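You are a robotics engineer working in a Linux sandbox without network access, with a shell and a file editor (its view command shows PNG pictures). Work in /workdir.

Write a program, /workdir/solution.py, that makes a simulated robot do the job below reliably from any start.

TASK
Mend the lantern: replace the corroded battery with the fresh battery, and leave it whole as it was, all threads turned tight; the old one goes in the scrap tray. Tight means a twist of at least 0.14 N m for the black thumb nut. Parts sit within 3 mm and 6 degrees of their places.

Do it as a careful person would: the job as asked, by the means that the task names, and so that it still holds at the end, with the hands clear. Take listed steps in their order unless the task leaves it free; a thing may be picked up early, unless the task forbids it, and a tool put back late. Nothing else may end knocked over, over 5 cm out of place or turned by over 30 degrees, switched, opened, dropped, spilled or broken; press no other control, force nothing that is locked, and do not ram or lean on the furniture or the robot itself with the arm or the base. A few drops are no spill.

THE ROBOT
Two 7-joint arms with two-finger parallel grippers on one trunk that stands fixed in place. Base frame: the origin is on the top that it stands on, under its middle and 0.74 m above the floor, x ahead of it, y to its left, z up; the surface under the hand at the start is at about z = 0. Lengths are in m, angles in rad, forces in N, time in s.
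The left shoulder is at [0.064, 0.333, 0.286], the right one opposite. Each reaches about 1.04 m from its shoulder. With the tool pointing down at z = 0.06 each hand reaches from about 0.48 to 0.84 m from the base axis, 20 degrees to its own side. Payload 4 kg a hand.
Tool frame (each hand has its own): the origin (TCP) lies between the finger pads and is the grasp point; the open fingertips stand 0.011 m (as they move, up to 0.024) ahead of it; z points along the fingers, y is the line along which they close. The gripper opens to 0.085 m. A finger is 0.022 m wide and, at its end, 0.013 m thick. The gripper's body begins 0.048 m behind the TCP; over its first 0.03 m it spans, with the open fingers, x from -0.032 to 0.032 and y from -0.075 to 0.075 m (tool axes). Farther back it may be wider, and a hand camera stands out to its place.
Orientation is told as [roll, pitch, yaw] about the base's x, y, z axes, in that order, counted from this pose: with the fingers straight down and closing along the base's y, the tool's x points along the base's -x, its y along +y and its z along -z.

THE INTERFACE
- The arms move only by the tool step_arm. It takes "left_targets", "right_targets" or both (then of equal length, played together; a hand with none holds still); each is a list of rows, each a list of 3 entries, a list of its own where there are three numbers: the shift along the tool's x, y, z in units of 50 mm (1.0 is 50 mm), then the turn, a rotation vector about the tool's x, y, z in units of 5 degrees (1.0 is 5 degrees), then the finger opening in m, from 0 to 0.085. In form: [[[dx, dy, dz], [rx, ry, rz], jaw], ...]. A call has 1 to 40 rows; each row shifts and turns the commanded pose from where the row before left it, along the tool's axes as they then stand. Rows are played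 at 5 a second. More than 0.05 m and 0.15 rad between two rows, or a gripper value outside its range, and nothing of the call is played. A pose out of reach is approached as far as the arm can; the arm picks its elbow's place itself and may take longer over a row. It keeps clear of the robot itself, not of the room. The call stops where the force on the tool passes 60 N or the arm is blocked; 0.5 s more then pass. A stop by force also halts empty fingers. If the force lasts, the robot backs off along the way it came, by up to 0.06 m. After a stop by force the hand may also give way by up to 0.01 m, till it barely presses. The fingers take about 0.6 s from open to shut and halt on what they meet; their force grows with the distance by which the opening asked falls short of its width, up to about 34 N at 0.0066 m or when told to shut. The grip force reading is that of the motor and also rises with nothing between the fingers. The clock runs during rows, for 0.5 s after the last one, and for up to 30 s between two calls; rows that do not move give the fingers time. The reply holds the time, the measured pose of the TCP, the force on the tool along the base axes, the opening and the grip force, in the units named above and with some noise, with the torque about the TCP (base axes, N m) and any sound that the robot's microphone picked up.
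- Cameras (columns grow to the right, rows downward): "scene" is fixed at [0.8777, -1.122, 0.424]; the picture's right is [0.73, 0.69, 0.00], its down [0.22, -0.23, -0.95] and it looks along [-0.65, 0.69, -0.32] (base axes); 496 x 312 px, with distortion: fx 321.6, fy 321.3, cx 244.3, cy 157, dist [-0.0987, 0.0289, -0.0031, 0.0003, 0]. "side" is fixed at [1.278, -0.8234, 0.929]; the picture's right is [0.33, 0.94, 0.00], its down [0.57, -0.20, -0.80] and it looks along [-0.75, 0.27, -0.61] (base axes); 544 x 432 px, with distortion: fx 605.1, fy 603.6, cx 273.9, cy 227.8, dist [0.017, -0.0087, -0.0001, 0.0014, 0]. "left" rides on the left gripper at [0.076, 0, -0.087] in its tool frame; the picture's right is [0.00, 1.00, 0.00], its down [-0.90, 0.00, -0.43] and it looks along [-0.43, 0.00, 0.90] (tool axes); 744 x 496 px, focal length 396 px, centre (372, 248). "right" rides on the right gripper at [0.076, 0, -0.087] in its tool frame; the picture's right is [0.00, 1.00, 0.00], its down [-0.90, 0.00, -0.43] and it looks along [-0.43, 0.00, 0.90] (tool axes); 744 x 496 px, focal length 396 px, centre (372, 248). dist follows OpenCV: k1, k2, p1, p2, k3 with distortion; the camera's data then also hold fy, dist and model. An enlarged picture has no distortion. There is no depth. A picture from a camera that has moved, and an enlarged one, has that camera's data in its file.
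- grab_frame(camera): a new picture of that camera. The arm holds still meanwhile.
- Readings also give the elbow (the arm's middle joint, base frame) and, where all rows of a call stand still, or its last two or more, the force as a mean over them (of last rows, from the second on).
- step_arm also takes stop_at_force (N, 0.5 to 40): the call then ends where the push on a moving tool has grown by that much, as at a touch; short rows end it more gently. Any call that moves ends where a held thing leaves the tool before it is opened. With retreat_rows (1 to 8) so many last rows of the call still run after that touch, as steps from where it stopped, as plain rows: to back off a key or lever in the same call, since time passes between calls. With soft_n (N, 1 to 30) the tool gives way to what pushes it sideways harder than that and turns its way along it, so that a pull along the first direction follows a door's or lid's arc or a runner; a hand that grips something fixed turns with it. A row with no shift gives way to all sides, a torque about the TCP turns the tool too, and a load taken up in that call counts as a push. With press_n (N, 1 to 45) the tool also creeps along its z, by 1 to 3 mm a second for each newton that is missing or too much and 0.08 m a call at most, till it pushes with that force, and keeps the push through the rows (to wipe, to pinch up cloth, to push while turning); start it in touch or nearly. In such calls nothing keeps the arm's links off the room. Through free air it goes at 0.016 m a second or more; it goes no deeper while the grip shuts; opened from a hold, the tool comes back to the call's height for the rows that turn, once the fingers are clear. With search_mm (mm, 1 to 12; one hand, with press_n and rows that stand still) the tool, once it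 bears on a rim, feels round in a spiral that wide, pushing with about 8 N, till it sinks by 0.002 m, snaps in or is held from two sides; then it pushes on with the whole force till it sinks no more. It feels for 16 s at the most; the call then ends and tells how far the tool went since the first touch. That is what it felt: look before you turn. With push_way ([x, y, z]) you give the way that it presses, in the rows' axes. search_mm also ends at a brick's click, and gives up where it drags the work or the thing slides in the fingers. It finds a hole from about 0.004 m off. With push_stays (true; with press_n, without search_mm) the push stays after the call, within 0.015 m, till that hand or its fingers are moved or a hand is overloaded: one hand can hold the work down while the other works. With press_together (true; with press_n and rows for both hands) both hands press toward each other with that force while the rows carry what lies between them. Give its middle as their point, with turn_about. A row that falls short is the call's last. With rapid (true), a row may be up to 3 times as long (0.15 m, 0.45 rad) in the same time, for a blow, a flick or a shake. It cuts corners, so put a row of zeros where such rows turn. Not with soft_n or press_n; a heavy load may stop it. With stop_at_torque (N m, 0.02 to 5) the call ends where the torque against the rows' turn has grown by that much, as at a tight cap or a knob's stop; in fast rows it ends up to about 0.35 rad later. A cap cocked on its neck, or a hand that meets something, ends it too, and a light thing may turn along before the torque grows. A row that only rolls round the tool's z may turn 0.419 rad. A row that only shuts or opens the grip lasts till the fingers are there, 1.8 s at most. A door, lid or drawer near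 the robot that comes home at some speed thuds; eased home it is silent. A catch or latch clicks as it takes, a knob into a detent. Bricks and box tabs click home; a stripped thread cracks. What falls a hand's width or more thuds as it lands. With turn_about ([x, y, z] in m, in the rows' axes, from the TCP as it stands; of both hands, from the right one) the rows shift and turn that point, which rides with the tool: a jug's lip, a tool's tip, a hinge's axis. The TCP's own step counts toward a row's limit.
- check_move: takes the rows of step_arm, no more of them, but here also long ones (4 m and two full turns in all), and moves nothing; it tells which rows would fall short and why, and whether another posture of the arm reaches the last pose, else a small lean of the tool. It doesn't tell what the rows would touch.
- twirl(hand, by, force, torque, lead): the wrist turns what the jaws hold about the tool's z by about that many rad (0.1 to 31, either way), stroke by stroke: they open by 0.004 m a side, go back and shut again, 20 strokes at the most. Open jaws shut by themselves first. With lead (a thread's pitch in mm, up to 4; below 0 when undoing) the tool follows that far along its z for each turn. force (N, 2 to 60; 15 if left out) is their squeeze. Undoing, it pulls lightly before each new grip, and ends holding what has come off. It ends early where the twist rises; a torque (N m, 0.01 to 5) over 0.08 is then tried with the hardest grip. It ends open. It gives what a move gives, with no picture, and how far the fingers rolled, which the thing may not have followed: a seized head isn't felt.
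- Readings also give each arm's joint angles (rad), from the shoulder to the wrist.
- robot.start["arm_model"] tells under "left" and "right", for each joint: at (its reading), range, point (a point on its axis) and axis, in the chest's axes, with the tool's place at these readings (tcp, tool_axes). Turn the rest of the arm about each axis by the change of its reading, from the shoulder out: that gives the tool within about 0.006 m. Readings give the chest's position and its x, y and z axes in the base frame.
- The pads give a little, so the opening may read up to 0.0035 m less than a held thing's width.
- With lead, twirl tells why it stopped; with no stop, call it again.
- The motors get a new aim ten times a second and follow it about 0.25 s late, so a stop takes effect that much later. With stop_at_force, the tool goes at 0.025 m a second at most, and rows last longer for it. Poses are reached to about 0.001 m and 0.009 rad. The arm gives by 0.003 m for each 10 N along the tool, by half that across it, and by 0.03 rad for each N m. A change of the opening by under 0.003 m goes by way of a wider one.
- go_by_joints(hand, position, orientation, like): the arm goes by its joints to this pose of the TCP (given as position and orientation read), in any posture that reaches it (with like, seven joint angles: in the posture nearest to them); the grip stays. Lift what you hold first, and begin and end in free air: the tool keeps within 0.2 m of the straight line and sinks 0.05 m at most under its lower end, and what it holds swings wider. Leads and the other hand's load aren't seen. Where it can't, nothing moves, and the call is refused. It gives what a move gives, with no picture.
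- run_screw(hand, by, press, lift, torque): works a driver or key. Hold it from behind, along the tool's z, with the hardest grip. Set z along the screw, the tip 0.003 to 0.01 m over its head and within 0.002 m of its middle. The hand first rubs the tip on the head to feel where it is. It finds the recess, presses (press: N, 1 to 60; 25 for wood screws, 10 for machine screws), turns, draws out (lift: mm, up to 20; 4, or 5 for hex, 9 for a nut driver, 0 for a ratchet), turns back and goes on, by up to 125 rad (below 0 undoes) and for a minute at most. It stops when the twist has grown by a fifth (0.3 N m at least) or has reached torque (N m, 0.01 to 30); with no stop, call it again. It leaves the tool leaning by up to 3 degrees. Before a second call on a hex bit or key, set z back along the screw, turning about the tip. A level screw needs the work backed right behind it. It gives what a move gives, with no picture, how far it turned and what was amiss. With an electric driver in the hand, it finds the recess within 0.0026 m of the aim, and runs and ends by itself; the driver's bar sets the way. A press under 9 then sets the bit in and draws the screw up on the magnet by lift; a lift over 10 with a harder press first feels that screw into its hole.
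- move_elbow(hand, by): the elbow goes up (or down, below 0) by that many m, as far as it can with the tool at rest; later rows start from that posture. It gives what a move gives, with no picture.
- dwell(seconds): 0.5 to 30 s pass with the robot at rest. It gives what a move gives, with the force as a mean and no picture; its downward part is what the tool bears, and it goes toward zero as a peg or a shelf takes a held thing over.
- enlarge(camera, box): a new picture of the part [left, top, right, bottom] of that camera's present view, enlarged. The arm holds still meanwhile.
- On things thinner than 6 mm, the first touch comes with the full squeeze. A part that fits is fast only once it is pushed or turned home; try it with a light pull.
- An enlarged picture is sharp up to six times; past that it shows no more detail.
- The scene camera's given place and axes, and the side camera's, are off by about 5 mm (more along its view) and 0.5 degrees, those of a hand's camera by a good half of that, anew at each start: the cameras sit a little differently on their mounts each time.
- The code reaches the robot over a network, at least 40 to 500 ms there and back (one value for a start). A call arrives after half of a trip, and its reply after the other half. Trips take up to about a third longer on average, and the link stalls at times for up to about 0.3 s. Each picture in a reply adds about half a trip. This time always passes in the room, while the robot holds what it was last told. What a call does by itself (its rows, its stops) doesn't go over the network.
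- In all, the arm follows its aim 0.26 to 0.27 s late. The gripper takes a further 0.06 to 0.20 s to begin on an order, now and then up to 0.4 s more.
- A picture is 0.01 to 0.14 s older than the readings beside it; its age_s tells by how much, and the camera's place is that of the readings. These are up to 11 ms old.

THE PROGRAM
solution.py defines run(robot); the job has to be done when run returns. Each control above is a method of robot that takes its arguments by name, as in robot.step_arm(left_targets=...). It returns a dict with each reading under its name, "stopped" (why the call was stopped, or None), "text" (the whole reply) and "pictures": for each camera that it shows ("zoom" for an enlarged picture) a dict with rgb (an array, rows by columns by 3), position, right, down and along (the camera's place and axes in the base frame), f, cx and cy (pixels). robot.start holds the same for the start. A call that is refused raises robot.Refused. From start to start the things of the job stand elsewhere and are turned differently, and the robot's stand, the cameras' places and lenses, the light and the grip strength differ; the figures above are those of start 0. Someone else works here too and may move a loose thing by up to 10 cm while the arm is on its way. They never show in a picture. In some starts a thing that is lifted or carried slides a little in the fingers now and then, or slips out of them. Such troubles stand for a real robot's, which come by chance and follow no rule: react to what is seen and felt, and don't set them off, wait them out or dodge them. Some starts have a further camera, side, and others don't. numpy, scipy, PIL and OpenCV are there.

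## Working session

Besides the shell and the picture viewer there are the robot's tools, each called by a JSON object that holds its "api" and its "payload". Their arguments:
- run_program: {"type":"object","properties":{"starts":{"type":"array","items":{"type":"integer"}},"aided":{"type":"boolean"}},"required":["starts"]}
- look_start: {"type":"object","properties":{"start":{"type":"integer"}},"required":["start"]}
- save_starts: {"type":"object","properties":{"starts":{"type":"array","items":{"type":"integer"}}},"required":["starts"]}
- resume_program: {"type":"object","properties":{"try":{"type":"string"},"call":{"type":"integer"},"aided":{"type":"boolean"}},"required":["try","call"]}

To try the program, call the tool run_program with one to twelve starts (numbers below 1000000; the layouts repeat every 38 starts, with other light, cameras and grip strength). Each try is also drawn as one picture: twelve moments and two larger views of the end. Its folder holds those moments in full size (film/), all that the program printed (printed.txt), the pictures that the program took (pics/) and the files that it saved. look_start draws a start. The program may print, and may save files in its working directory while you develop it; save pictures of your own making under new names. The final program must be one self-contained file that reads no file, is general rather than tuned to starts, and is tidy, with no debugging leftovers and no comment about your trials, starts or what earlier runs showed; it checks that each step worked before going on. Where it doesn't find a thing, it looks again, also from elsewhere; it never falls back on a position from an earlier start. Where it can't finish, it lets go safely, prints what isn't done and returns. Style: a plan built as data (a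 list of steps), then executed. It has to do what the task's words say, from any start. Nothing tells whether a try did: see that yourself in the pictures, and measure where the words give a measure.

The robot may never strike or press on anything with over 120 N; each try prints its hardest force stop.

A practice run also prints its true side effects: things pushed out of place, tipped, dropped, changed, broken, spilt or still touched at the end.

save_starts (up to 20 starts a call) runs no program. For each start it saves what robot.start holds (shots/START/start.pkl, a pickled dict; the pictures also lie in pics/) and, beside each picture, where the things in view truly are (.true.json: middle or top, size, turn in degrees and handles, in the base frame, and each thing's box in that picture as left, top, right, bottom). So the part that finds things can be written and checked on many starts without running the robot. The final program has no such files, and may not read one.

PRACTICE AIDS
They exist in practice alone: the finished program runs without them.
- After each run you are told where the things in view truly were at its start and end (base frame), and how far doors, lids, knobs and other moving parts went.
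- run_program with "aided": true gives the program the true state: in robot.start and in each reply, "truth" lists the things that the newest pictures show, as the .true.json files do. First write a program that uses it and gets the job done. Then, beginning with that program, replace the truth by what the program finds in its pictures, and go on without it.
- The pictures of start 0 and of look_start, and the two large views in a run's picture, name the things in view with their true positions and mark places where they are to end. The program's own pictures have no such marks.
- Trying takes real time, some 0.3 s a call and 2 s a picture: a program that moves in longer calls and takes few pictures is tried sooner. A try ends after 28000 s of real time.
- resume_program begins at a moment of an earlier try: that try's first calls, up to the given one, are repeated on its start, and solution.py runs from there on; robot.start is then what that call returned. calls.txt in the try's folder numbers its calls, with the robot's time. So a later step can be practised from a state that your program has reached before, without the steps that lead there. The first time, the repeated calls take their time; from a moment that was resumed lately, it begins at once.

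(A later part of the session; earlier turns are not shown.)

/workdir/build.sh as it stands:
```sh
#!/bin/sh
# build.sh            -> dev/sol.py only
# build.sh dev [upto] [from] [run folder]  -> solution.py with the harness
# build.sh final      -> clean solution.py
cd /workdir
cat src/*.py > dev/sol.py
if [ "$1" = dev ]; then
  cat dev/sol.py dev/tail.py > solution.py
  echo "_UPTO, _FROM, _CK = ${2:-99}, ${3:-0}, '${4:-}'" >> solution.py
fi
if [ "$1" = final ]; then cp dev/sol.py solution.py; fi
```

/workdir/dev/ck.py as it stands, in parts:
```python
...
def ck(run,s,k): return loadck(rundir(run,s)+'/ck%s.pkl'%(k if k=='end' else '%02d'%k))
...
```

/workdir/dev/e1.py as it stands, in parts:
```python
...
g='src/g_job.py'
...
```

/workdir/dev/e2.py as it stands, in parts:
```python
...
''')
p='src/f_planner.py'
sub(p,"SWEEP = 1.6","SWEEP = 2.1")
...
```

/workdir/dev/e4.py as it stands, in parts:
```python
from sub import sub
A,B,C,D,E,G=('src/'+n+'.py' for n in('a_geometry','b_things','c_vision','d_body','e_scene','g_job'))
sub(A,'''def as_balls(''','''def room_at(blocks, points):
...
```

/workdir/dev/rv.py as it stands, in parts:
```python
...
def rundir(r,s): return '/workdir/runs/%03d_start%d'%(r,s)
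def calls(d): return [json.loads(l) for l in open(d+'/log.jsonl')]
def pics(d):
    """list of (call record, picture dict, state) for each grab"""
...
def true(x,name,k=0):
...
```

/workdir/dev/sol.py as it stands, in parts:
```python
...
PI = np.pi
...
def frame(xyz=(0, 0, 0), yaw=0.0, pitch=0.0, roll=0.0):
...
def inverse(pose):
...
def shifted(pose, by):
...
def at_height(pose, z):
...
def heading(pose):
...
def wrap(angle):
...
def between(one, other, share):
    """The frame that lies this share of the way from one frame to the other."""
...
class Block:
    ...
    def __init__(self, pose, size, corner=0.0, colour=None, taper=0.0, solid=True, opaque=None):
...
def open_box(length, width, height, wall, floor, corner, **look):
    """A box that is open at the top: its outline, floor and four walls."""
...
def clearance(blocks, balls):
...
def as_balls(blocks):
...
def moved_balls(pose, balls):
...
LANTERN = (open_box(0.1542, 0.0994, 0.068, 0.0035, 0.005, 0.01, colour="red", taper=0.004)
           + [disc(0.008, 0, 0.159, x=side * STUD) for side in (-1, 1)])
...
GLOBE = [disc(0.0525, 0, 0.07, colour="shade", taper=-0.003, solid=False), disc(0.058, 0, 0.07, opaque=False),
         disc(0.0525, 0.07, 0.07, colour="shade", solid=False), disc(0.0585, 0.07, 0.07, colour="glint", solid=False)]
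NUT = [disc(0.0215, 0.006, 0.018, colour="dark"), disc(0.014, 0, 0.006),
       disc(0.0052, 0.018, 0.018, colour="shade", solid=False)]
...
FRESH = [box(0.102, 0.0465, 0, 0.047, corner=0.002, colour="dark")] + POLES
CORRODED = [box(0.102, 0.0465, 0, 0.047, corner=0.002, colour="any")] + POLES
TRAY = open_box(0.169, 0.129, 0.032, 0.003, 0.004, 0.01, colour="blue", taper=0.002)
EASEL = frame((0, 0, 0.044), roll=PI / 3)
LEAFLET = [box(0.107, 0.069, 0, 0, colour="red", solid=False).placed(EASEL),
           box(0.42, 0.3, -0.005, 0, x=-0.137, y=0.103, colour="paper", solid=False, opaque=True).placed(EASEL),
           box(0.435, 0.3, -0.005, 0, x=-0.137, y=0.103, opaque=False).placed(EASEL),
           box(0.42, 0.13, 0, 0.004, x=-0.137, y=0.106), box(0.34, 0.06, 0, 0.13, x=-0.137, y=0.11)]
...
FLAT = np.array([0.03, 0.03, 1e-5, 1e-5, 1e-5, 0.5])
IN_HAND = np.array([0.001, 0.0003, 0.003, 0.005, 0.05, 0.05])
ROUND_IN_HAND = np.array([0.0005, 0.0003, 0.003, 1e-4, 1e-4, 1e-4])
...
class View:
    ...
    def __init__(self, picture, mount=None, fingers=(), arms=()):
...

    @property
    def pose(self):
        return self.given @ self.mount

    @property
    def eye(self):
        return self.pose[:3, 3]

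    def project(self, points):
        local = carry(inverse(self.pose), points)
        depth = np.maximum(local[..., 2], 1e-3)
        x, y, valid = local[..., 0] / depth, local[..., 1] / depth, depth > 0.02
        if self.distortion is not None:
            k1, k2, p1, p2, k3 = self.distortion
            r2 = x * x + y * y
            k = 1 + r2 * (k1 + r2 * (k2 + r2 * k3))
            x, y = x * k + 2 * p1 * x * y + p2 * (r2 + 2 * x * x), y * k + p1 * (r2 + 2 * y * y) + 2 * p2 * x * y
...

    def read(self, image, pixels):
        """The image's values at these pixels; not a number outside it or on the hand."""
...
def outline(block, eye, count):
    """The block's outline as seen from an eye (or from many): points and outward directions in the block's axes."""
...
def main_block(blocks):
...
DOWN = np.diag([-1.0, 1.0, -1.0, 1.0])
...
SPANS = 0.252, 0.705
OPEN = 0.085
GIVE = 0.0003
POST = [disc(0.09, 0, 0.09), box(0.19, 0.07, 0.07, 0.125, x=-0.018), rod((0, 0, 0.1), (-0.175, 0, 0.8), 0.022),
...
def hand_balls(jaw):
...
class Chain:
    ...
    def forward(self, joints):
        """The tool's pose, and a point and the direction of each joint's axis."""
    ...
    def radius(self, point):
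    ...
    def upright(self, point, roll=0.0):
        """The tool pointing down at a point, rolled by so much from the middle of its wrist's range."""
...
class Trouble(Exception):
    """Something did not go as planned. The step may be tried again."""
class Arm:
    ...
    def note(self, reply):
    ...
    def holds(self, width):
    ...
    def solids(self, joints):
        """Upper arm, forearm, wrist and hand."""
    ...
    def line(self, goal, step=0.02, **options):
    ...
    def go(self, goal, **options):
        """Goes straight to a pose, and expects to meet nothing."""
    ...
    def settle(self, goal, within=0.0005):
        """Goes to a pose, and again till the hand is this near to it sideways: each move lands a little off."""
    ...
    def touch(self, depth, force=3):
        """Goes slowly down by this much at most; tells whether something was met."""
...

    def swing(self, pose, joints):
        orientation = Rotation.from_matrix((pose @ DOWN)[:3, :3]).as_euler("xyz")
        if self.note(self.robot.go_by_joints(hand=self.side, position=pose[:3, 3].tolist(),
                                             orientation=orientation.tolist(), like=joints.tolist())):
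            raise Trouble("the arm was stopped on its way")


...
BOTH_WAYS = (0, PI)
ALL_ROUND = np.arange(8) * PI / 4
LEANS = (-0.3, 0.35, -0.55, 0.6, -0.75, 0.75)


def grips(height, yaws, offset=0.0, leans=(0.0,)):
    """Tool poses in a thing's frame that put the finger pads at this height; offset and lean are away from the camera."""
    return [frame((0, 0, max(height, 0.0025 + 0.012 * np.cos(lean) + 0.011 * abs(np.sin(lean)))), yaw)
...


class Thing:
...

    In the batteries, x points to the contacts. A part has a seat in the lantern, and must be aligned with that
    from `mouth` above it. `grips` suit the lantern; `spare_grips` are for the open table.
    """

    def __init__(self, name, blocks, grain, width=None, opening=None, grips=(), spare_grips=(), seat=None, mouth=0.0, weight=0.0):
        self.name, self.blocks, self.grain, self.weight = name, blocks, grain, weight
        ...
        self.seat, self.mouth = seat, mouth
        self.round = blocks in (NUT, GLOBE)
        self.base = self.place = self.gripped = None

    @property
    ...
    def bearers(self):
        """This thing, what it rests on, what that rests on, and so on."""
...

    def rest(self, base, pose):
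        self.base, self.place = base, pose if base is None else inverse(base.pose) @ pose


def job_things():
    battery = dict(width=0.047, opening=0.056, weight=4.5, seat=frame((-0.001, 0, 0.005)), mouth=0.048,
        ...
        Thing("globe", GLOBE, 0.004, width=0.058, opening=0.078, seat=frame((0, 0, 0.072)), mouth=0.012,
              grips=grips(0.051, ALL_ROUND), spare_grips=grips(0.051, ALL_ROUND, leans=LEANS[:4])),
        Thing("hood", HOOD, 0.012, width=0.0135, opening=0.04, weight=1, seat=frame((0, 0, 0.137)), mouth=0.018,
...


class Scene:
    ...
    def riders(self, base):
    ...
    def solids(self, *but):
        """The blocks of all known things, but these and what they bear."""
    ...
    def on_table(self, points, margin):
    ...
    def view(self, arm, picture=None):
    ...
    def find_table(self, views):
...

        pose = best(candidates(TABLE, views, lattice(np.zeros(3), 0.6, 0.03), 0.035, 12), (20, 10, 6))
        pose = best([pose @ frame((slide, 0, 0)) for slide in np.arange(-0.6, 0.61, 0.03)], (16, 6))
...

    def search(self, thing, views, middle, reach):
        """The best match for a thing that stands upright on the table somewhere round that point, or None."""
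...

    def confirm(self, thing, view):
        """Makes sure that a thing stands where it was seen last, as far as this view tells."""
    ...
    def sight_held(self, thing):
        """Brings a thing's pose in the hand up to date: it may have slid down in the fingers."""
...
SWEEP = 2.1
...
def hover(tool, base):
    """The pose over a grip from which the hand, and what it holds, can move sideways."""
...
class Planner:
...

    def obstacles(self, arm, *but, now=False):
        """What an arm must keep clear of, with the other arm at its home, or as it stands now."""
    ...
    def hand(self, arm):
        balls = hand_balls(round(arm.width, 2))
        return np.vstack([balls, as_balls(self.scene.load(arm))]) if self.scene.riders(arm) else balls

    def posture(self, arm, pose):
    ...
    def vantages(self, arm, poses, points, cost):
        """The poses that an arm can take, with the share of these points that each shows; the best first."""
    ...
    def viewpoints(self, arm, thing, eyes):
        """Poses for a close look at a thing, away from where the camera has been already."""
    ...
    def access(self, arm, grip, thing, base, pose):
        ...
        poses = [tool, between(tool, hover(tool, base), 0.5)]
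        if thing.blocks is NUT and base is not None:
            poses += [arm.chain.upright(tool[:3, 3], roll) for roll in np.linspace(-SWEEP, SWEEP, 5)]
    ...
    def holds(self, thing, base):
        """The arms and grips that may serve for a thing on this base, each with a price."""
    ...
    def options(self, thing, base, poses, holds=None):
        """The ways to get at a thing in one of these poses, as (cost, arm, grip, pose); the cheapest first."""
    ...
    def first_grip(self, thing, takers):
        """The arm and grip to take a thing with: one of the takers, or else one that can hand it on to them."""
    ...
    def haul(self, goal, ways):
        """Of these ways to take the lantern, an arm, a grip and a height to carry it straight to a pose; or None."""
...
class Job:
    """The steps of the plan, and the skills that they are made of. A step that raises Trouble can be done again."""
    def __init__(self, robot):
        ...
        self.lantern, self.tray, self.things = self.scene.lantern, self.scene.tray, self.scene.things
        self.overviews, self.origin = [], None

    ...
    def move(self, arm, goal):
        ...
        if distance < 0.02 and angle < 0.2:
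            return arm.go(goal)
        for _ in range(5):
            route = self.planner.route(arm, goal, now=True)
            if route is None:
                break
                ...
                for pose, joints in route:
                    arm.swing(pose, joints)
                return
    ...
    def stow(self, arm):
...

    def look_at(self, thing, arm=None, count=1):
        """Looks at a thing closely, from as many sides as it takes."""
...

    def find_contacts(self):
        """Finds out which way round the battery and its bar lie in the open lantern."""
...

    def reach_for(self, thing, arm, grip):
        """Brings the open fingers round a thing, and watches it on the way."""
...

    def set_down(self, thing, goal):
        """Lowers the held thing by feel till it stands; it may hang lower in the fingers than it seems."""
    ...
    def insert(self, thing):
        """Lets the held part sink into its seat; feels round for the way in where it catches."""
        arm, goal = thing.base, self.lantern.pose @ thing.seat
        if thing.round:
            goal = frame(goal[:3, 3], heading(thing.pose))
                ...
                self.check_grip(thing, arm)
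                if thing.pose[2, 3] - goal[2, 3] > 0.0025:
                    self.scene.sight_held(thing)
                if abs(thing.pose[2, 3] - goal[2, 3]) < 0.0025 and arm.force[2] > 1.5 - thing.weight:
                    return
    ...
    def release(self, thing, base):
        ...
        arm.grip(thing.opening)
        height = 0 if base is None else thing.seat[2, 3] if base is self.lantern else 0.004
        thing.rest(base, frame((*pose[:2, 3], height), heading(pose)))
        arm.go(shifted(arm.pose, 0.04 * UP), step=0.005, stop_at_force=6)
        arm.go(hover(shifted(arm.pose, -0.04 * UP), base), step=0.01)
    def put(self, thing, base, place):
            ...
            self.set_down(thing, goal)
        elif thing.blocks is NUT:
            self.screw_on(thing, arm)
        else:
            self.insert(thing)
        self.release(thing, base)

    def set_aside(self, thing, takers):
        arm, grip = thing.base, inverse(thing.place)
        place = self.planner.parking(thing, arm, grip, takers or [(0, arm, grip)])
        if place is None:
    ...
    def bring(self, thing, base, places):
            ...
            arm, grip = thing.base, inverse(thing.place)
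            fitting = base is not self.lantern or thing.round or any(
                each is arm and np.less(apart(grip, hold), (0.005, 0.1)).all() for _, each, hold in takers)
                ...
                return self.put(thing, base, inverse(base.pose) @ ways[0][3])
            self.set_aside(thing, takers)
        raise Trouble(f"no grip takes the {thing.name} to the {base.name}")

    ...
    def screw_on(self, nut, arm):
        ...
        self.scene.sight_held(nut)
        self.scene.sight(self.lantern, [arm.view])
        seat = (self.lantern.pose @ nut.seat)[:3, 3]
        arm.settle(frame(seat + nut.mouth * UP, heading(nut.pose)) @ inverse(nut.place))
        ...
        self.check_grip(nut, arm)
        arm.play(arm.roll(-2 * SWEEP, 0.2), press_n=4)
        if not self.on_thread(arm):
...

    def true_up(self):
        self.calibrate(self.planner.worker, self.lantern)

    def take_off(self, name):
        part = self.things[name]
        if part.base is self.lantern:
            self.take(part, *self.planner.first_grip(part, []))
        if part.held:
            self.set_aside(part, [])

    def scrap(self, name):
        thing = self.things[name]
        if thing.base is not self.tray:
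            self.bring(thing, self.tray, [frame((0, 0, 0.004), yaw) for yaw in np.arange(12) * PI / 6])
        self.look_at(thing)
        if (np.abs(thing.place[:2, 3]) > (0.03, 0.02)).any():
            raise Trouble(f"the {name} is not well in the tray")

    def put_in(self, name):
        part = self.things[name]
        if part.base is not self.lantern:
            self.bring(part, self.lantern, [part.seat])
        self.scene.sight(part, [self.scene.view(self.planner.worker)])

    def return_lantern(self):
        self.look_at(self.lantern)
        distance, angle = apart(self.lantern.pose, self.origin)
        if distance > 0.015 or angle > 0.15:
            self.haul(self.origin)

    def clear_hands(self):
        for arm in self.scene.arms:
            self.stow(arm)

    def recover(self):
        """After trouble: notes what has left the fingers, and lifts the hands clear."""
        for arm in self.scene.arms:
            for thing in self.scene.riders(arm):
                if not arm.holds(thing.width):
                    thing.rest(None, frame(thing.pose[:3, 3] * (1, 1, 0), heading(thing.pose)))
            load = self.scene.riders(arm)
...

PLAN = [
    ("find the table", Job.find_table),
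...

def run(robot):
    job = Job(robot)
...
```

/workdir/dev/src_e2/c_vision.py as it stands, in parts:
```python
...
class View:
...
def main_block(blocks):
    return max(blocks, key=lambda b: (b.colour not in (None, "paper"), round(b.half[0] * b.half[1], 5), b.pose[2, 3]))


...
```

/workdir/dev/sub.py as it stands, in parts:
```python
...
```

```bash
cd /workdir/dev; python slides.py 026 2>&1 | cut -c1-150 | tail -40; grep -B3 -A12 "left the tool" ../runs/022_start17/log.txt | cut -c1-150 | head -20; grep -B3 -A3 "left the tool" ../runs/026_start12/log.txt | cut -c1-150 | head -30
```

```text
   353 bar True  [28.6  0.5 19.  89.7  0. ] -> [28.6 -0.4 18.5 89.7  3. ]  t_in>bring>put>sight_held>view
/026_start13 holds 16
   340 bar True  [ 28.9  -0.2  19.6 -89.8   0. ] -> [28.5 -0.5 19.7 89.8  1. ]  t_in>bring>put>sight_held>view
/026_start15 holds 18
   285 bar True  [28.8  0.1 19.5 90.   0. ] -> [ 28.8  -0.2  19.1 -89.7   1. ]  >set_aside>put>sight_held>view
   377 bar True  [ 28.3  -0.2  19.2 -89.9   0. ] -> [28.2 -0.2 19.1 89.5  1. ]  t_in>bring>put>sight_held>view
/026_start18 holds 16
   162 second nut True  [-1.2 -0.2 17.8 58.8  0. ] -> [-1.8  0.5 16.9 34.8  0. ]  >set_aside>put>sight_held>view
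   248 bar True  [29.1  0.5 20.1 89.6  0. ] -> [ 28.7   0.6  19.1 -89.7   0. ]  >set_aside>put>sight_held>view
   326 bar True  [ 28.1   0.4  19.6 -89.3   0. ] -> [28.1  0.3 19.5 89.9  1. ]  t_in>bring>put>sight_held>view
/026_start21 holds 6

/026_start22 holds 17
   220 hood True  [-0.3  0.5 23.7 -0.   0. ] -> [-0.3 -0.6 26.8 -0.   0. ]  >set_aside>put>sight_held>view
   287 bar True  None -> [ 28.4   0.4  21.1 -89.8   3. ]  take_off>take>sight_held>view
   337 fresh battery True  [ 3.1 -0.5 30.6  0.   1. ] -> [ 3.7 -0.3 33.2 -0.   1. ]  ing>put>insert>sight_held>view
   375 bar True  [27.5  0.3 19.6 89.4  0. ] -> [ 27.8  -0.5  19.9 -89.7   0. ]  ing>put>insert>sight_held>view
   379 bar True  [ 27.8  -0.5  19.9 -89.7   0. ] -> [28.2  0.2 19.9 89.8  0. ]  ing>put>insert>sight_held>view
   457 globe True  [ 2.   0.5 28.8  3.8  0. ] -> [ 0.3  0.1 28.9  7.9  1. ]  ing>put>insert>sight_held>view
   524 second nut True  [  1.1   0.4  17.9 -53.5   0. ] -> [  0.5   0.3  17.5 -38.4   0. ]  t_in>bring>put>sight_held>view
/026_start25 holds 40
   436 bar True  [26.3  0.4 18.2 89.7  1. ] -> [ 27.1   0.4  18.3 -89.9   1. ]  ing>put>insert>sight_held>view
/026_start28 holds 17

/026_start35 holds 16
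   317 fresh battery True  [ 3.6 -0.1 31.4 -0.1  0. ] -> [ 3.9  0.3 31.  -0.2  3. ]  ing>put>insert>sight_held>view
   429 globe True  [ 0.4  0.1 28.8 -0.7  0. ] -> [ 0.9 -0.5 29.  -0.8  3. ]  ing>put>insert>sight_held>view
/026_start36 holds 16
   303 second nut True  [ 2.2  0.  13.3 89.1  1. ] -> [ 3.1  0.2 13.5 67.1  0. ]  >set_aside>put>sight_held>view
   325 hood True  [-1.3  0.2 24.4 -0.6  0. ] -> [-1.8  0.  35.7 -0.5  1. ]  >set_aside>put>sight_held>view
   392 bar True  [28.7  0.4 19.5 89.9  0. ] -> [ 29.1  -0.3  19.2 -89.7   1. ]  >set_aside>put>sight_held>view
/026_start37 holds 12
   343 bar True  [ 27.5  -0.1  18.9 -90.    0. ] -> [28.  -0.6 18.8 89.7  1. ]  t_in>bring>put>sight_held>view
   345 bar True  [28.  -0.6 18.8 89.7  1. ] -> [ 28.2   0.2  19.  -89.9   0. ]  ing>put>insert>sight_held>view
s/026_start9 holds 11
   243 globe True  [ 0.4 -0.  28.8  0.2  0. ] -> [ 0.2  0.4 28.1  4.9  0. ]  >set_aside>put>sight_held>view
   293 bar True  [29.  -0.1 20.1 89.9  2. ] -> [ 28.6  -0.1  19.6 -89.8   0. ]  >set_aside>put>sight_held>view
   377 bar True  [ 28.4  -0.7  19.4 -89.1   0. ] -> [ 28.6   0.1  22.3 -89.6   3. ]  t_in>bring>put>sight_held>view
   379 bar True  [ 28.6   0.1  22.3 -89.6   3. ] -> [ 28.   -0.1  22.6 -89.7   0. ]  ing>put>insert>sight_held>view
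   385 bar True  [ 28.   -0.1  22.6 -89.7   0. ] -> [28.  -0.6 24.2 89.9  3. ]  ing>put>insert>sight_held>view
 124 t397 step_ r take_off>set_aside>put>lower>go (0.4921 -0.3565 0.1764) y3.08 w0.0214 F(-0.6 0.8 -5.3) STOP stopped in row 2 (right hand): the force
!!!! TROUBLE the hand was stopped on its way [('take_off', 1412), ('set_aside', 1286), ('put', 1274), ('lower', 1246), ('go', 615)]
 125 t398 step_ l recover>grip (0.2331 0.2114 0.3998) y2.54 w0.0852 F(0.2 -0.0 -0.1)
 126 t401 step_ r recover (0.4923 -0.3570 0.2246) y3.08 w0.0119 F(0.3 -0.5 1.0) STOP stopped in row 12 (right hand): the held thing left the tool; the
==== 4 take off the first nut (call 126)
 127 t403 go_by r take_off>set_aside>put>travel>move>swing (0.4928 -0.3564 0.2042) y3.08 w0.0125 F(-2.5 -0.3 6.5) STOP stopped (right hand): the force
!!!! TROUBLE the arm was stopped on its way [('take_off', 1412), ('set_aside', 1286), ('put', 1270), ('travel', 1096), ('move', 1082), ('swing', 632)]
 128 t404 step_ l recover>grip (0.2330 0.2115 0.3998) y2.54 w0.0852 F(0.0 -0.1 -0.2) | stops so far: 1, the hardest at 98 N
 129 t406 step_ r recover>grip (0.4932 -0.3561 0.2048) y3.08 w0.0240 F(0.0 -0.4 1.2) | stops so far: 1, the hardest at 98 N
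 130 t409 step_ r recover (0.4929 -0.3556 0.2471) y3.08 w0.0240 F(0.0 -0.6 -0.8) | stops so far: 1, the hardest at 98 N
==== 4 take off the first nut (call 130)
==== 5 take off the second nut (call 130)
 131 t414 go_by r take_off>take>reach_for>travel>move>swing (0.2733 -0.2611 0.2795) y1.85 w0.0240 F(0.0 0.7 0.0) | stops so far: 1, the hardest at 98 
 132 t416 step_ r take_off>take>reach_for>grip (0.2734 -0.2611 0.2794) y1.85 w0.0339 F(-0.3 -0.1 0.1) | stops so far: 1, the hardest at 98 N
 133 t416 grab_ r take_off>take>reach_for>view pic34
       search lantern None 
       sight deck good 44/44 doubt 0.1 ERR(-0.6 -0.8 -0.0) 0.6 tilt 0/0.0
 380 t1139 step_ r put_in>bring>take>reach_for>settle (-0.2160 -0.0307 0.0612) y-0.82 w0.0443 F(-1.1 -0.5 0.0)
 381 t1141 step_ r put_in>bring>take>grip (-0.2160 -0.0305 0.0612) y-0.83 w0.0241 F(-0.1 0.1 0.8)
 382 t1144 step_ r put_in>bring>take>go (-0.2158 -0.0298 0.1279) y-0.83 w0.0147 F(-0.7 -0.3 1.9) STOP stopped in row 9 (right hand): the held thing le
!!!! TROUBLE the hand was stopped on its way [('put_in', 1512), ('bring', 1370), ('take', 1294), ('go', 635)]
 383 t1150 step_ r recover (-0.2160 -0.0317 0.2499) y-0.83 w0.0147 F(-0.1 -0.3 0.2)
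==== 14 put back the deck (call 383)
```

```bash
cd /workdir/dev; cat > e5.py <<'E'
from sub import sub
A,B,C,D,E,F,G=('src/'+n+'.py' for n in('a_geometry','b_things','c_vision','d_body','e_scene','f_planner','g_job'))
sub(C,'''    return max(blocks, key=lambda b: (b.colour not in (None, "paper"), round(b.half[0] * b.half[1], 5), b.pose[2, 3]))
''','''    """The block by which a model is looked for: the largest and highest of those with a clear colour."""
    return max((block for block in blocks if block.colour not in (None, "paper", "glint")),
               key=lambda block: (round(block.half[0] * block.half[1], 5), block.half[2] > 0.03, block.pose[2, 3]))
''')
E
cat ../src/c_vision.py | grep -n "main_block" ; cat > t4.py <<'E'
from ck import *
j=ck(26,9,15); s=j.scene; g=s.things['globe']; a=j.planner.worker
P=[x for x in pics(rundir(26,9)) if 436<x[0]['n']<520]
T=next(true(x,'globe') for x in P if true(x,'globe') is not None); print(T[:3,3])
ims=[]
for x in P:
    v=view(x,a.mount if x[0]['args']['camera']=='right' else None)
    if not v.shows(T[None,:3,3]+0.07*UP)[0]: continue
    cover=s.solids(g)
    m=Match(GLOBE,T,[v],cover)
    o=[]
    for mb in (0,2,3):
      for reach in (0.15,1):
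        sol.main_block=lambda b:GLOBE[mb]
        places=lattice(g.pose[:3,3],reach,g.grain); places=places[s.on_table(places,0)]
        places=places[v.shows(places+0.07*UP,cover)]
        places=places[room_at(cover+s.stand,places+0.002*UP)>0.02]
        Cc=candidates(GLOBE,[v],places,g.grain,12)
        o.append([k for k,c in enumerate(Cc) if apart(c,T)[0]<0.008][:1])
    print(x[0]['n'],m.hits,m.shown,m.good,np.round(np.linalg.norm(v.eye-T[:3,3]),2),o)
    ims.append(draw(v,[b.placed(m.pose) for b in GLOBE]))
show(ims[:6],3)
E
time python t4.py
```

```text
185:def main_block(blocks):
191:    block = main_block(blocks)
[ 0.597 -0.548  0.   ]
437 142 162 True 0.19 [[0], [0], [2], [0], [], []]
443 137 168 True 0.24 [[0], [0], [0], [0], [], []]
447 102 132 True 0.3 [[0], [0], [0], [0], [], []]
456 50 58 True 0.59 [[0], [0], [0], [0], [6], []]
473 136 168 True 0.24 [[0], [0], [0], [0], [], []]
477 102 132 True 0.3 [[0], [0], [0], [0], [], []]
488 28 34 True 0.7 [[0], [0], [2], [], [], []]
500 58 68 True 0.52 [[0], [0], [0], [0], [], []]
502 14 24 True 0.82 [[0], [2], [], [], [], []]
real	0m19.966s
user	0m18.865s
sys	0m0.893s
```

```bash
cd /workdir/dev; cat > moved.py <<'E'
from rv import *
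import sys
for d in sorted(sum([glob.glob('/workdir/runs/%s_start*'%r) for r in sys.argv[1:]],[])):
    if not os.path.exists(d+'/log.jsonl'): continue
    C=calls(d); last={}; st={}; hist=[]
    for c in C:
        st.update(c['reply']); hist.append((c['n'],c['where'],st.get('left_finger_force',0)>4 or st.get('right_finger_force',0)>4))
        for t in c['reply'].get('truth',[]) if c['call']=='grab_frame' else []:
            n=t['name']
            if 'foot_top_z' in t and 'nut' not in n:
                cur=np.r_[t['centre'],t['yaw']]
                if n in last and np.abs(cur-last[n][1])[:2].max()>0.025 and abs(cur[2]-last[n][1][2])<0.003 and t['foot_top_z'][0]<0.002:
                    w=[h for h in hist if last[n][0]<=h[0]<=c['n']]
                    if not any(('set_down' in h[1] or 'lower' in h[1] or 'haul>go' in h[1] or 'unscrew' in h[1] or 'run_down' in h[1]) for h in w):
                        print(d[14:],last[n][0],c['n'],n,np.round(cur-last[n][1],3),c['where'][-45:])
                last[n]=(c['n'],cur)
E
python moved.py 02? 01[5-9] 2>&1 | tail -30
```

```text
Traceback (most recent call last):
  File "/workdir/dev/moved.py", line 7, in <module>
    st.update(c['reply']); hist.append((c['n'],c['where'],st.get('left_finger_force',0)>4 or st.get('right_finger_force',0)>4))
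                                        ~^^^^^
KeyError: 'n'
```

```bash
cd /workdir/dev; python moved.py 02? 2>&1 | tail -30
```

```text
Traceback (most recent call last):
  File "/workdir/dev/moved.py", line 7, in <module>
    st.update(c['reply']); hist.append((c['n'],c['where'],st.get('left_finger_force',0)>4 or st.get('right_finger_force',0)>4))
                                        ~^^^^^
KeyError: 'n'
```

```bash
cd /workdir/dev; sed -i "s/    C=calls(d); last={}; st={}; hist=\[\]/    C=calls(d); last={}; st={}; hist=[]\n    if not C or 'n' not in C[0]: continue/" moved.py; python moved.py 02? 01? 2>&1 | tail -30
```

```text
022_start17 110 113 leaflet [ 0.049  0.041  0.    -8.   ] take_off>set_aside>put>sight_held>view
023_start0 312 314 fresh battery [ 0.061 -0.024  0.    -2.   ] put_in>bring>take>reach_for>view
026_start12 467 469 red lantern hood [-0.027  0.092  0.     0.   ] put_in>bring>take>reach_for>view
026_start15 354 356 yellow hold-down bar [0.019 0.08  0.    4.   ] put_in>bring>take>reach_for>view
026_start22 393 395 white lamp deck [-0.015 -0.051  0.     1.   ] put_in>bring>take>reach_for>view
026_start28 504 515 red lantern body [ 0.077 -0.061  0.    -8.   ] put_in>bring>look_at>view
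026_start9 435 437 clear lantern globe [ 0.062 -0.018  0.     0.   ] put_in>bring>take>reach_for>view
```

```bash
cd /workdir; awk '$1>=496 && $1<=520 || /^====/ || /^!!!!/ {if(n>0||$1==496){n=1; print}} $1==521{exit}' runs/026_start28/log.txt | cut -c1-170; cd dev; python tr.py 26 28 "lantern body"
```

```text
 496 t1206 grab_ r put_in>bring>take>reach_for>view pic106
 497 t1208 step_ r put_in>bring>take>reach_for>settle (0.5106 -0.3802 0.0271) y-3.08 w0.0338 F(-0.4 0.2 0.7)
 498 t1210 step_ r put_in>bring>take>grip (0.5107 -0.3802 0.0273) y-3.07 w0.0218 F(0.1 0.1 0.0)
 499 t1213 step_ r put_in>bring>take>go (0.5103 -0.3811 0.1497) y-3.07 w0.0218 F(0.5 0.0 -0.1)
 500 t1213 grab_ r put_in>bring>take>sight_held>view pic107
 501 t1220 go_by r put_in>bring>put>travel>move>swing (0.2278 -0.1962 0.2797) y-0.37 w0.0218 F(-0.1 0.9 -0.5)
 502 t1220 grab_ r put_in>bring>put>sight_held>view pic108
 503 t1224 step_ r put_in>bring>put>screw_on>go (0.2269 -0.1967 0.1977) y-0.37 w0.0218 F(0.2 -0.1 -0.4)
 504 t1224 grab_ r put_in>bring>put>screw_on>sight_held>view pic109
 505 t1233 step_ r put_in>bring>put>screw_on>settle (0.3513 -0.2369 0.1945) y-0.37 w0.0218 F(-2.4 1.1 0.4) cpu1.9
 506 t1234 step_ r put_in>bring>put>screw_on>settle (0.3519 -0.2355 0.1940) y-0.37 w0.0218 F(-1.1 0.5 -0.5)
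 507 t1236 step_ r put_in>bring>put>screw_on>press (0.3523 -0.2350 0.1794) y-0.37 w0.0218 F(-0.5 0.2 0.1)
 508 t1239 step_ r put_in>bring>put>screw_on>press (0.3523 -0.2350 0.1794) y-0.37 w0.0218 F(-0.7 -0.3 4.2)
 509 t1246 step_ r put_in>bring>put>screw_on (0.3525 -0.2354 0.1791) y1.71 w0.0218 F(0.6 0.3 3.7)
 510 t1248 step_ r put_in>bring>put>screw_on>on_thread (0.3525 -0.2354 0.1791) y1.71 w0.0218 F(-0.1 -0.0 0.6)
 511 t1249 step_ r put_in>bring>put>screw_on>on_thread (0.3521 -0.2343 0.1812) y1.71 w0.0218 F(-0.2 0.2 -0.4)
 512 t1250 step_ r put_in>bring>put>screw_on>on_thread (0.3523 -0.2344 0.1821) y1.71 w0.0218 F(0.1 0.1 -0.4)
!!!! TROUBLE the nut did not take the thread [('put_in', 1512), ('bring', 1380), ('put', 1349), ('screw_on', 1445)]
 513 t1254 step_ r recover (0.3523 -0.2348 0.2500) y1.71 w0.0218 F(0.5 0.8 -0.1)
==== 17 screw on the second nut (call 513)
 514 t1257 go_by r put_in>bring>look_at>travel>move>swing (0.3605 -0.2166 0.2716) y1.41 w0.0218 F(-0.5 -0.3 -0.3)
 515 t1257 grab_ r put_in>bring>look_at>view pic110
 516 t1274 go_by r put_in>bring>put>travel>move>swing (0.4245 -0.3031 0.2817) y-0.97 w0.0218 F(-0.6 0.4 -0.2) cpu4.1
 517 t1274 grab_ r put_in>bring>put>sight_held>view pic111
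 518 t1279 step_ r put_in>bring>put>screw_on>go (0.4243 -0.3033 0.1990) y-0.97 w0.0218 F(0.4 0.1 -1.2)
 519 t1279 grab_ r put_in>bring>put>screw_on>sight_held>view pic112
 520 t1281 step_ r put_in>bring>put>screw_on>settle (0.4246 -0.3032 0.1931) y-0.97 w0.0218 F(-0.6 -0.7 0.0)
39 -> 44 lantern body [  0.25   -0.242   0.08  -40.      0.   ] -> [  0.248  -0.244   0.091 -40.      0.   ] make_room>haul>take>sight_held>view
44 -> 52 lantern body [  0.248  -0.244   0.091 -40.      0.   ] -> [  0.292  -0.221   0.08  -17.      0.   ] true_up>calibrate>view
67 -> 94 lantern body [  0.292  -0.221   0.08  -17.      0.   ] -> [  0.295  -0.217   0.08  -18.      0.   ] take_off>take>reach_for>view
504 -> 515 lantern body [  0.291  -0.215   0.08  -17.      0.   ] -> [  0.368  -0.276   0.08  -25.      0.   ] put_in>bring>look_at>view
519 -> 546 lantern body [  0.368  -0.276   0.08  -25.      0.   ] -> [  0.372  -0.27    0.08  -30.      0.   ] put_in>view
653 -> 657 lantern body [  0.37   -0.271   0.08  -31.      0.   ] -> [  0.369  -0.271   0.091 -31.      0.   ] return_lantern>haul>take>sight_held>view
```

```bash
cd /workdir/dev; cat > e5.py <<'E'
from sub import sub
A,B,C,D,E,F,G=('src/'+n+'.py' for n in('a_geometry','b_things','c_vision','d_body','e_scene','f_planner','g_job'))
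def cut(f,start,end,new):
    s=open('/workdir/'+f).read(); a=s.index(start); b=s.index(end,a) if end else len(s)
    open('/workdir/'+f,'w').write(s[:a]+new+s[b:])
sub(C,'''    return max(blocks, key=lambda b: (b.colour not in (None, "paper"), round(b.half[0] * b.half[1], 5), b.pose[2, 3]))
''','''    """The block by which a model is looked for: the largest, then highest, of those with a plain outline."""
    return max((block for block in blocks if block.colour not in (None, "paper", "glint")),
               key=lambda block: np.round([block.half[0] * block.half[1], block.bounds[1, 2]], 5).tolist())
''')
sub(C,'IN_HAND = np.array([0.001,','ASKEW = np.array([0.02, 0.02, 0.02, 0.2, 0.2, 0.5])\nIN_HAND = np.array([0.001,')
sub(D,'OPEN = 0.085\n','OPEN, SLIM = 0.085, 0.044\n')
sub(D,'''    def swing(self, pose, joints):
        orientation = Rotation.from_matrix((pose @ DOWN)[:3, :3]).as_euler("xyz")
        if self.note(self.robot.go_by_joints(hand=self.side, position=pose[:3, 3].tolist(),
                                             orientation=orientation.tolist(), like=joints.tolist())):
            raise Trouble("the arm was stopped on its way")
''','''    def swing(self, goal):
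        """Goes to these joint angles, in legs so short that the hand keeps near the straight line."""
        for joints in np.linspace(self.joints, goal, int(abs(goal[0] - self.joints[0]) / 1.3) + 2)[1:]:
            pose = self.chain.forward(joints)[0]
            orientation = Rotation.from_matrix((pose @ DOWN)[:3, :3]).as_euler("xyz")
            if self.note(self.robot.go_by_joints(hand=self.side, position=pose[:3, 3].tolist(),
                                                 orientation=orientation.tolist(), like=joints.tolist())):
                raise Trouble("the arm was stopped on its way")
''')
# ---- scene
sub(E,'ALL_ROUND = np.arange(8) * PI / 4\n','ALL_ROUND = np.arange(8) * PI / 4\nPAST_THE_STUDS = np.array([0, 1, -1, 4, 3, 5]) * PI / 4\n')
sub(E,'grips=grips(0.051, ALL_ROUND), spare_grips=grips(0.051, ALL_ROUND, leans=LEANS[:4])','grips=grips(0.051, PAST_THE_STUDS), spare_grips=grips(0.051, ALL_ROUND, leans=(0,) + LEANS[:4])')
sub(E,'''    """Tool poses in a thing's frame that put the finger pads at this height; offset and lean are away from the camera."""''',
'''    """Tool poses in a thing's frame with the finger pads at this height; offset and lean are away from the camera."""''')
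sub(E,'''    def __init__(self, name, blocks, grain, width=None, opening=None, grips=(), spare_grips=(), seat=None, mouth=0.0, weight=0.0):''',
'''    def __init__(self, name, blocks, grain, width=None, opening=None, weight=0.0, seat=None, mouth=0.0,
                 grips=(), spare_grips=()):''')
sub(E,'''        self.round = blocks in (NUT, GLOBE)
''','''        self.round = blocks in (NUT, GLOBE)
        self.turns = BOTH_WAYS if blocks in (FRESH, LEAFLET) else (0,)
''')
sub(E,'''    from `mouth` above it. `grips` suit the lantern; `spare_grips` are for the open table.
''','''    from `mouth` above it. `grips` suit the lantern; `spare_grips` are for the open table. `grain` is the spacing of
    the places that a search tries, and `turns` are the ways round that can be told apart.
''')
sub(E,'''    def rest(self, base, pose):
        self.base, self.place = base, pose if base is None else inverse(base.pose) @ pose
''','''    @property
    def seated(self):
        return (isinstance(self.base, Thing) and self.base.blocks is LANTERN
                and np.less(apart(self.place, self.seat), (0.005, 0.12)).all())

    def level(self, base):
        """The height at which it stands on a base."""
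        return 0 if base is None else self.seat[2, 3] if base.blocks is LANTERN else TRAY_FLOOR

    def rest(self, base, pose):
        self.base, self.place = base, pose if base is None else inverse(base.pose) @ pose

    def stand(self, base, pose):
        """Notes that it stands upright on a base, straight under or over that pose."""
        self.rest(base, frame((*pose[:2, 3], self.level(base)), heading(base.pose if base and self.round else pose)))
''')
sub(B,'TRAY = open_box(0.169, 0.129, 0.032, 0.003, 0.004,','TRAY_FLOOR = 0.004\nTRAY = open_box(0.169, 0.129, 0.032, 0.003, TRAY_FLOOR,')
sub(E,'0.03), 0.035, 12), (20, 10, 6))','0.03), 0.035, 12), (20, 10, 6))')
cut(E,'    def search(self','    def confirm(','''    def best_fit(self, thing, views, spots, count, **options):
        """The best match for a thing near one of these spots, or None. It is taken to have turned least."""
        model, cover = self.model(thing), self.solids(thing)
        former = heading(thing.pose) if thing.known else 0.0
        matches = []
        for places in spots:
            places = places[self.on_table(places, -0.02)]
            places = places[views[-1].shows(places + main_block(model).bounds[1, 2] * UP, cover) | (len(places) < 6000)]
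            places = places[room_at(cover + self.stand, places + 0.002 * UP) > -0.001]
            for guess in candidates(model, views, places, thing.grain, count) if len(places) else ():
                yaw = former + (0 if thing.round else wrap(2 * (heading(guess) - former)) / 2)
                matches += [Match(model, frame(guess[:3, 3], yaw + turn), views, cover, **options)
                            for turn in thing.turns]
        matches = [match for match in matches if match.good
                   and clearance(cover + self.stand, moved_balls(match.pose, as_balls(model))) > -0.006]
        return max(matches, key=lambda match: match.worth + np.cos(heading(match.pose) - former), default=None)

    def search(self, thing, views, middle, reach):
        """The best match for a thing that stands upright on the table somewhere round that point, or None."""
        return self.best_fit(thing, views, [lattice(middle * (1, 1, 0), reach, thing.grain)], 6)

    def trace(self, thing, views):
        """Finds a thing that has fallen from where it is thought to be; it may lie askew, or on another thing."""
        x, y, z = thing.pose[:3, 3]
        spots = [lattice((x, y, height), 0.04 if height else 0.13, thing.grain) for height in np.arange(0, z + 0.02, 0.012)]
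        match = self.best_fit(thing, views, spots, 3, play=ASKEW, reaches=(20, 14, 8, 4, 3))
        if match is None:
            return False
        foot = at_height(match.pose, 0.01)[:3, 3]
        under = [base for base in (self.lantern, self.tray)
                 if base is not thing and base.blocks[0].placed(base.pose).distance(foot) < 0]
        base = under[0] if under else None
        if abs(match.pose[2, 3] - thing.level(base)) < 0.0035 and match.pose[2, 2] > np.cos(0.08):
            thing.stand(base, match.pose)
        else:
            thing.rest(base, match.pose)
        return True

    def sight(self, thing, views, sure=0.8):
        """Brings a thing's pose up to date if these views show it; gives the match."""
        if thing.base is not None:
            match = self.sight(thing.base, views, 0.6)
            if not match.good:
                return match
        match, *others = (Match(self.model(thing), thing.pose @ frame(yaw=turn), views, self.solids(thing))
                          for turn in thing.turns)
        if thing.base is None and not (match.good and match.share > sure):
            others.append(self.search(thing, views, thing.pose[:3, 3], 0.15))
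        for other in others:
            if other and other.good and (not match.good or other.worth > 1.15 * match.worth):
                match = other
        if match.good:
            thing.rest(thing.base, match.pose)
        return match

''')
# ---- planner
sub(F,'''        balls = hand_balls(round(arm.width, 2))
        return np.vstack([balls, as_balls(self.scene.load(arm))]) if self.scene.riders(arm) else balls
''','''        """A hand as it travels: with what it holds, or else half shut."""
        load = self.scene.load(arm)
        return np.vstack([hand_balls(round(arm.width, 2)), as_balls(load)]) if load else hand_balls(SLIM)
''')
sub(F,'''    def obstacles(self, arm, *but, now=False):''','''    def unbar(self):
        self.barred_poses, self.barred_swings = [], []

    def obstacles(self, arm, *but, now=False):''')
sub(F,'''        if thing.blocks is NUT and base is not None:''','''        if thing.blocks is NUT and base is self.scene.lantern:''')
# ---- job
sub(G,'''        self.overviews, self.origin = [], None''','''        self.overviews, self.lost, self.origin = [], [], None''')
sub(G,'''            return arm.go(goal)
        for _ in range(5):''','''            return arm.go(goal)
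        if arm.jaw > SLIM and not self.scene.riders(arm):
            arm.grip(SLIM)
        for _ in range(5):''')
sub(G,'arm.swing(pose, joints)','arm.swing(joints)')
cut(G,'    def look_at(','    def find_contacts','''    def close_views(self, thing, count, arm=None):
        """Takes pictures of a thing from near by, each from another side, and hands out those taken so far."""
        arms, views = [arm] if arm else sorted(self.scene.arms, key=lambda each: (
            each is not self.planner.worker, each.chain.radius(thing.pose[:3, 3]))), []
        for _ in range(count):
            offers = ((each, pose) for each in arms for share, pose in itertools.islice(
                self.planner.viewpoints(each, thing, [view.eye for view in views]), 1) if share > 0.3)
            arm, pose = next(offers, (None, None))
            if arm is None:
                return
            self.travel(arm, pose)
            views.append(self.scene.view(arm))
            yield views

    def look_at(self, thing, arm=None):
        """Looks at a thing closely, from as many sides as it takes, and then all over the table."""
        if not any(self.scene.sight(thing, views[-1:]).good for views in self.close_views(thing, 3, arm)):
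            self.find(thing.bearers[-1].name)
            if thing.base is not None:
                self.lost.append(thing)
            raise Trouble(f"the {thing.name} was not where it had been")

    def hunt(self, thing):
        """Looks for a thing that has fallen: near by from two sides at a time, and then all over the table."""
        if not any(len(views) > 1 and self.scene.trace(thing, views[-2:]) for views in self.close_views(thing, 4)):
            self.find(thing.name)

    def calibrate(self, arm, thing):
        """Fits the mount of a hand's camera to pictures of a thing from all sides; tells whether they agree."""
        model, views, arm.mount = self.scene.model(thing), [], None
        middle, top = thing.pose[:3, 3], as_balls(model)[:, 2].max()
        for roll, rise in ((-2.1, 0.08), (-0.7, 0.16), (0.7, 0.08), (2.1, 0.16)):
            poses = [arm.chain.upright(spot + (top + rise) * UP, roll) for spot in lattice(middle, 0.09, 0.03)]
            for share, pose in itertools.islice(self.planner.vantages(
                    arm, poses, middle[None] + top * UP, lambda pose: np.linalg.norm(pose[:2, 3] - middle[:2])), 1):
                if share:
                    self.travel(arm, pose)
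                    views.append(self.scene.view(arm))
        if len(views) > 1:
            match = Match(model, thing.pose, views, self.scene.solids(thing), reaches=(24, 14, 8, 4, 3, 3))
            if match.share > 0.7:
                thing.rest(thing.base, match.pose)
                arm.mount = match.mount
        return arm.mount is not None

''')
cut(G,'    def reach_for(','    def set_down(','''    def expect(self, thing, pose, play):
        distance, angle = apart(pose, thing.pose)
        if distance > play or angle > 0.15:
            raise Trouble(f"the {thing.name} has moved")

    def reach_for(self, thing, arm, grip):
        """Brings the open fingers round a thing, and watches it on the way."""
        planned = thing.pose
        self.travel(arm, hover(planned @ grip, thing.base))
        if not self.scene.sight(thing, [self.scene.view(arm)]).good:
            self.look_at(thing)
            self.expect(thing, planned, 0.012)
            self.travel(arm, hover(planned @ grip, thing.base))
        self.expect(thing, planned, 0.012)
        arm.grip(thing.opening)
        depth = as_balls(self.scene.model(thing))[:, 2].max() - grip[2, 3] + 0.04
        for height, play, within in ((depth, 0.012, 0.001), (0, 0.004, 0.0007)):
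            planned, goal = thing.pose, shifted(thing.pose @ grip, height * UP)
            arm.line(goal, 0.005, stop_at_force=3)
            if self.scene.sight(thing, [self.scene.view(arm)]).absent or apart(arm.pose, goal)[0] > 0.004:
                raise Trouble(f"the fingers do not get round the {thing.name}")
            self.expect(thing, planned, play)
            arm.settle(shifted(thing.pose @ grip, height * UP), within)

    def check_grip(self, thing, arm):
        if not arm.holds(thing.width):
            raise Trouble(f"the {thing.name} is not between the fingers")

    def take(self, thing, arm, grip, lift=None):
        if arm.mount is None and not thing.round:
            self.calibrate(arm, thing.bearers[-1])
        base, threaded = thing.base, thing.blocks is NUT and thing.seated
        if threaded:
            grip = inverse(thing.pose) @ arm.chain.upright((thing.pose @ grip)[:3, 3], -SWEEP)
        self.reach_for(thing, arm, grip)
        arm.grip(thing.width - 0.009)
        self.check_grip(thing, arm)
        if threaded:
            self.unscrew(thing, arm)
        turn = heading(inverse(thing.pose) @ arm.pose @ DOWN) if thing.round else 0
        thing.rest(arm, thing.pose @ frame(yaw=turn))
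        thing.place[1, 3] = 0
        thing.gripped, start = thing.place, arm.pose
        if base is self.lantern:
            stuck = arm.line(shifted(start, thing.mouth * UP), 0.005, stop_at_force=thing.weight + 3)
            self.check_grip(thing, arm)
            if stuck:
                arm.touch(arm.pose[2, 3] - start[2, 3], force=thing.weight + 6)
                self.release(thing, base)
                self.lost.append(thing)
                raise Trouble(f"the {thing.name} sticks")
        arm.go(hover(start, base) if lift is None else shifted(start, lift * UP), step=0.01)
        self.check_grip(thing, arm)
        self.scene.sight_held(thing)

''')
sub(G,'''        arm, goal = thing.base, self.lantern.pose @ thing.seat
        if thing.round:''','''        arm, goal, slack = thing.base, self.lantern.pose @ thing.seat, min(thing.mouth / 5, 0.006)
        if thing.round:''')
sub(G,'goal[2, 3] > 0.0025:','goal[2, 3] > slack:')
sub(G,'goal[2, 3]) < 0.0025 and','goal[2, 3]) < slack and')
sub(G,'''        height = 0 if base is None else thing.seat[2, 3] if base is self.lantern else 0.004
        thing.rest(base, frame((*pose[:2, 3], height), heading(pose)))
''','''        thing.stand(base, pose)
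''')
cut(G,'''            fitting = base is not self.lantern''','''            self.set_aside(thing, takers)
        raise Trouble(f"no grip''','''            if thing.blocks is NUT:
                goals = [frame(goals[0][:3, 3], heading(arm.chain.upright(goals[0][:3, 3], SWEEP) @ thing.place))]
            elif thing.round:
                goals = [goals[0] @ frame(yaw=yaw) for yaw in PAST_THE_STUDS]
            suited = arm is planner.worker and any(np.less(apart(grip, hold), (0.005, 0.1)).all() for hold in thing.grips)
            ways = planner.options(thing, base, goals, [(0, arm, grip)])
            if ways and (suited or base is not self.lantern):
                return self.put(thing, base, inverse(base.pose) @ ways[0][3])
''')
sub(G,'''        self.scene.sight(self.lantern, [arm.view])
        seat =''','''        planned = self.lantern.pose
        self.scene.sight(self.lantern, [arm.view])
        self.expect(self.lantern, planned, 0.008)
        seat =''')
sub(G,'arm.roll(-2 * SWEEP, 0.2), press_n=4','arm.roll(-2 * SWEEP), press_n=4')
cut(G,'    def true_up(','PLAN = [','''    def true_up(self):
        if not self.calibrate(self.planner.worker, self.lantern):
            self.make_room()
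            raise Trouble("the pictures of the lantern do not agree")

    def take_off(self, name):
        part = self.things[name]
        if part.base in (self.lantern, self.tray):
            self.take(part, *self.planner.first_grip(part, []))
        if part.held:
            self.set_aside(part, [])

    def scrap(self, name):
        thing = self.things[name]

        def scrapped():
            return thing.base is self.tray and (np.abs(thing.place[:3, 3]) < (0.05, 0.035, 0.012)).all()

        if not scrapped():
            self.bring(thing, self.tray, [frame((0, 0, TRAY_FLOOR), yaw) for yaw in np.arange(12) * PI / 6])
        self.look_at(thing)
        if not scrapped():
            raise Trouble(f"the {name} is not well in the tray")

    def put_in(self, name):
        part = self.things[name]
        if not part.seated:
            self.bring(part, self.lantern, [part.seat])
        if self.scene.sight(part, [self.scene.view(self.planner.worker)]).absent or not part.seated:
            self.lost.append(part)
            raise Trouble(f"the {name} is not seen in its place")

    def return_lantern(self):
        """Carries the lantern back to where it stood, or as near to that as a hand gets."""
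        self.look_at(self.lantern)
        here = self.lantern.pose
        ways = self.planner.options(self.lantern, None, [here])
        for goal in (between(self.origin, here, share) for share in np.linspace(0, 1, 9)):
            if np.less(apart(here, goal), (0.015, 0.15)).all():
                return
            if self.planner.haul(goal, ways):
                return self.haul(goal)

    def clear_hands(self):
        for arm in self.scene.arms:
            self.stow(arm)

    # -- after trouble

    def note_loss(self, thing):
        """Takes a thing that has left the fingers to lie as high as it can, till it has been seen again."""
        x, y, z = thing.pose[:3, 3]
        for base, top in ((self.lantern, 0.181), (self.tray, 0.032), (None, 0.0)):
            if base is None or base is not thing and np.hypot(*(base.pose[:2, 3] - (x, y))) < 0.13:
                thing.rest(None, frame((x, y, min(z, top)), heading(thing.pose)))
                return self.lost.append(thing)

    def lift_clear(self, arm):
        """Takes a hand straight up, with what it holds. The lantern, and a part that sticks, are let go."""
        load = self.scene.riders(arm)
        if not load and arm.jaw < arm.width - 0.002:
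            arm.grip(min(arm.width + 0.008, OPEN))
        if self.lantern in load:
            arm.touch(self.lantern.pose[2, 3] + 0.01)
            return self.release(self.lantern, None)
        over_lantern = self.lantern.known and np.hypot(*(arm.pose - self.lantern.pose)[:2, 3]) < 0.17
        height = 0.25 if over_lantern else 0.15
        if arm.pose[2, 3] < height - 0.005:
            stuck = arm.line(at_height(arm.pose, height), 0.005, stop_at_force=5 + sum(thing.weight for thing in load))
            if stuck and load:
                arm.grip(load[0].opening)
                self.note_loss(load[0])
                self.lift_clear(arm)

    def recover(self):
        """Lifts the hands clear, and finds what has been lost."""
        for arm in self.scene.arms:
            for thing in self.scene.riders(arm):
                if not arm.holds(thing.width):
                    self.note_loss(thing)
            self.lift_clear(arm)
        while self.lost:
            self.hunt(self.lost[-1])
            self.lost.pop()

    def let_go(self):
        """Ends the work unfinished: sets down what a hand holds, and takes the hands away."""
        self.lost.clear()
        for arm in self.scene.arms:
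            for thing in self.scene.riders(arm):
                self.set_aside(thing, [])
        self.clear_hands()


''')
cut(G,'def run(robot):',None,'''def attempt(job, words, step, *arguments):
    """Does a step, and again after trouble; tells whether it worked."""
    job.planner.unbar()
    for repeat in range(8):
        try:
            if repeat:
                job.recover()
            step(job, *arguments)
            return True
        except (Trouble, job.robot.Refused) as trouble:
            print(f"To {words}: {trouble}.")
    return False


def run(robot):
    job = Job(robot)
    for index, step in enumerate(PLAN):
        if not attempt(job, *step):
            attempt(job, "let go", Job.let_go)
            print("Not done: " + "; ".join(words for words, *_ in PLAN[index:]) + ".")
            return
    print("The lantern is mended.")
''')
E
python e5.py; cd ..; ./build.sh; python -c "
import sys; sys.path.insert(0,'dev'); import sol"; python -m pyflakes dev/sol.py 2>&1 | head
```

```text
python3.13: No module named pyflakes
```

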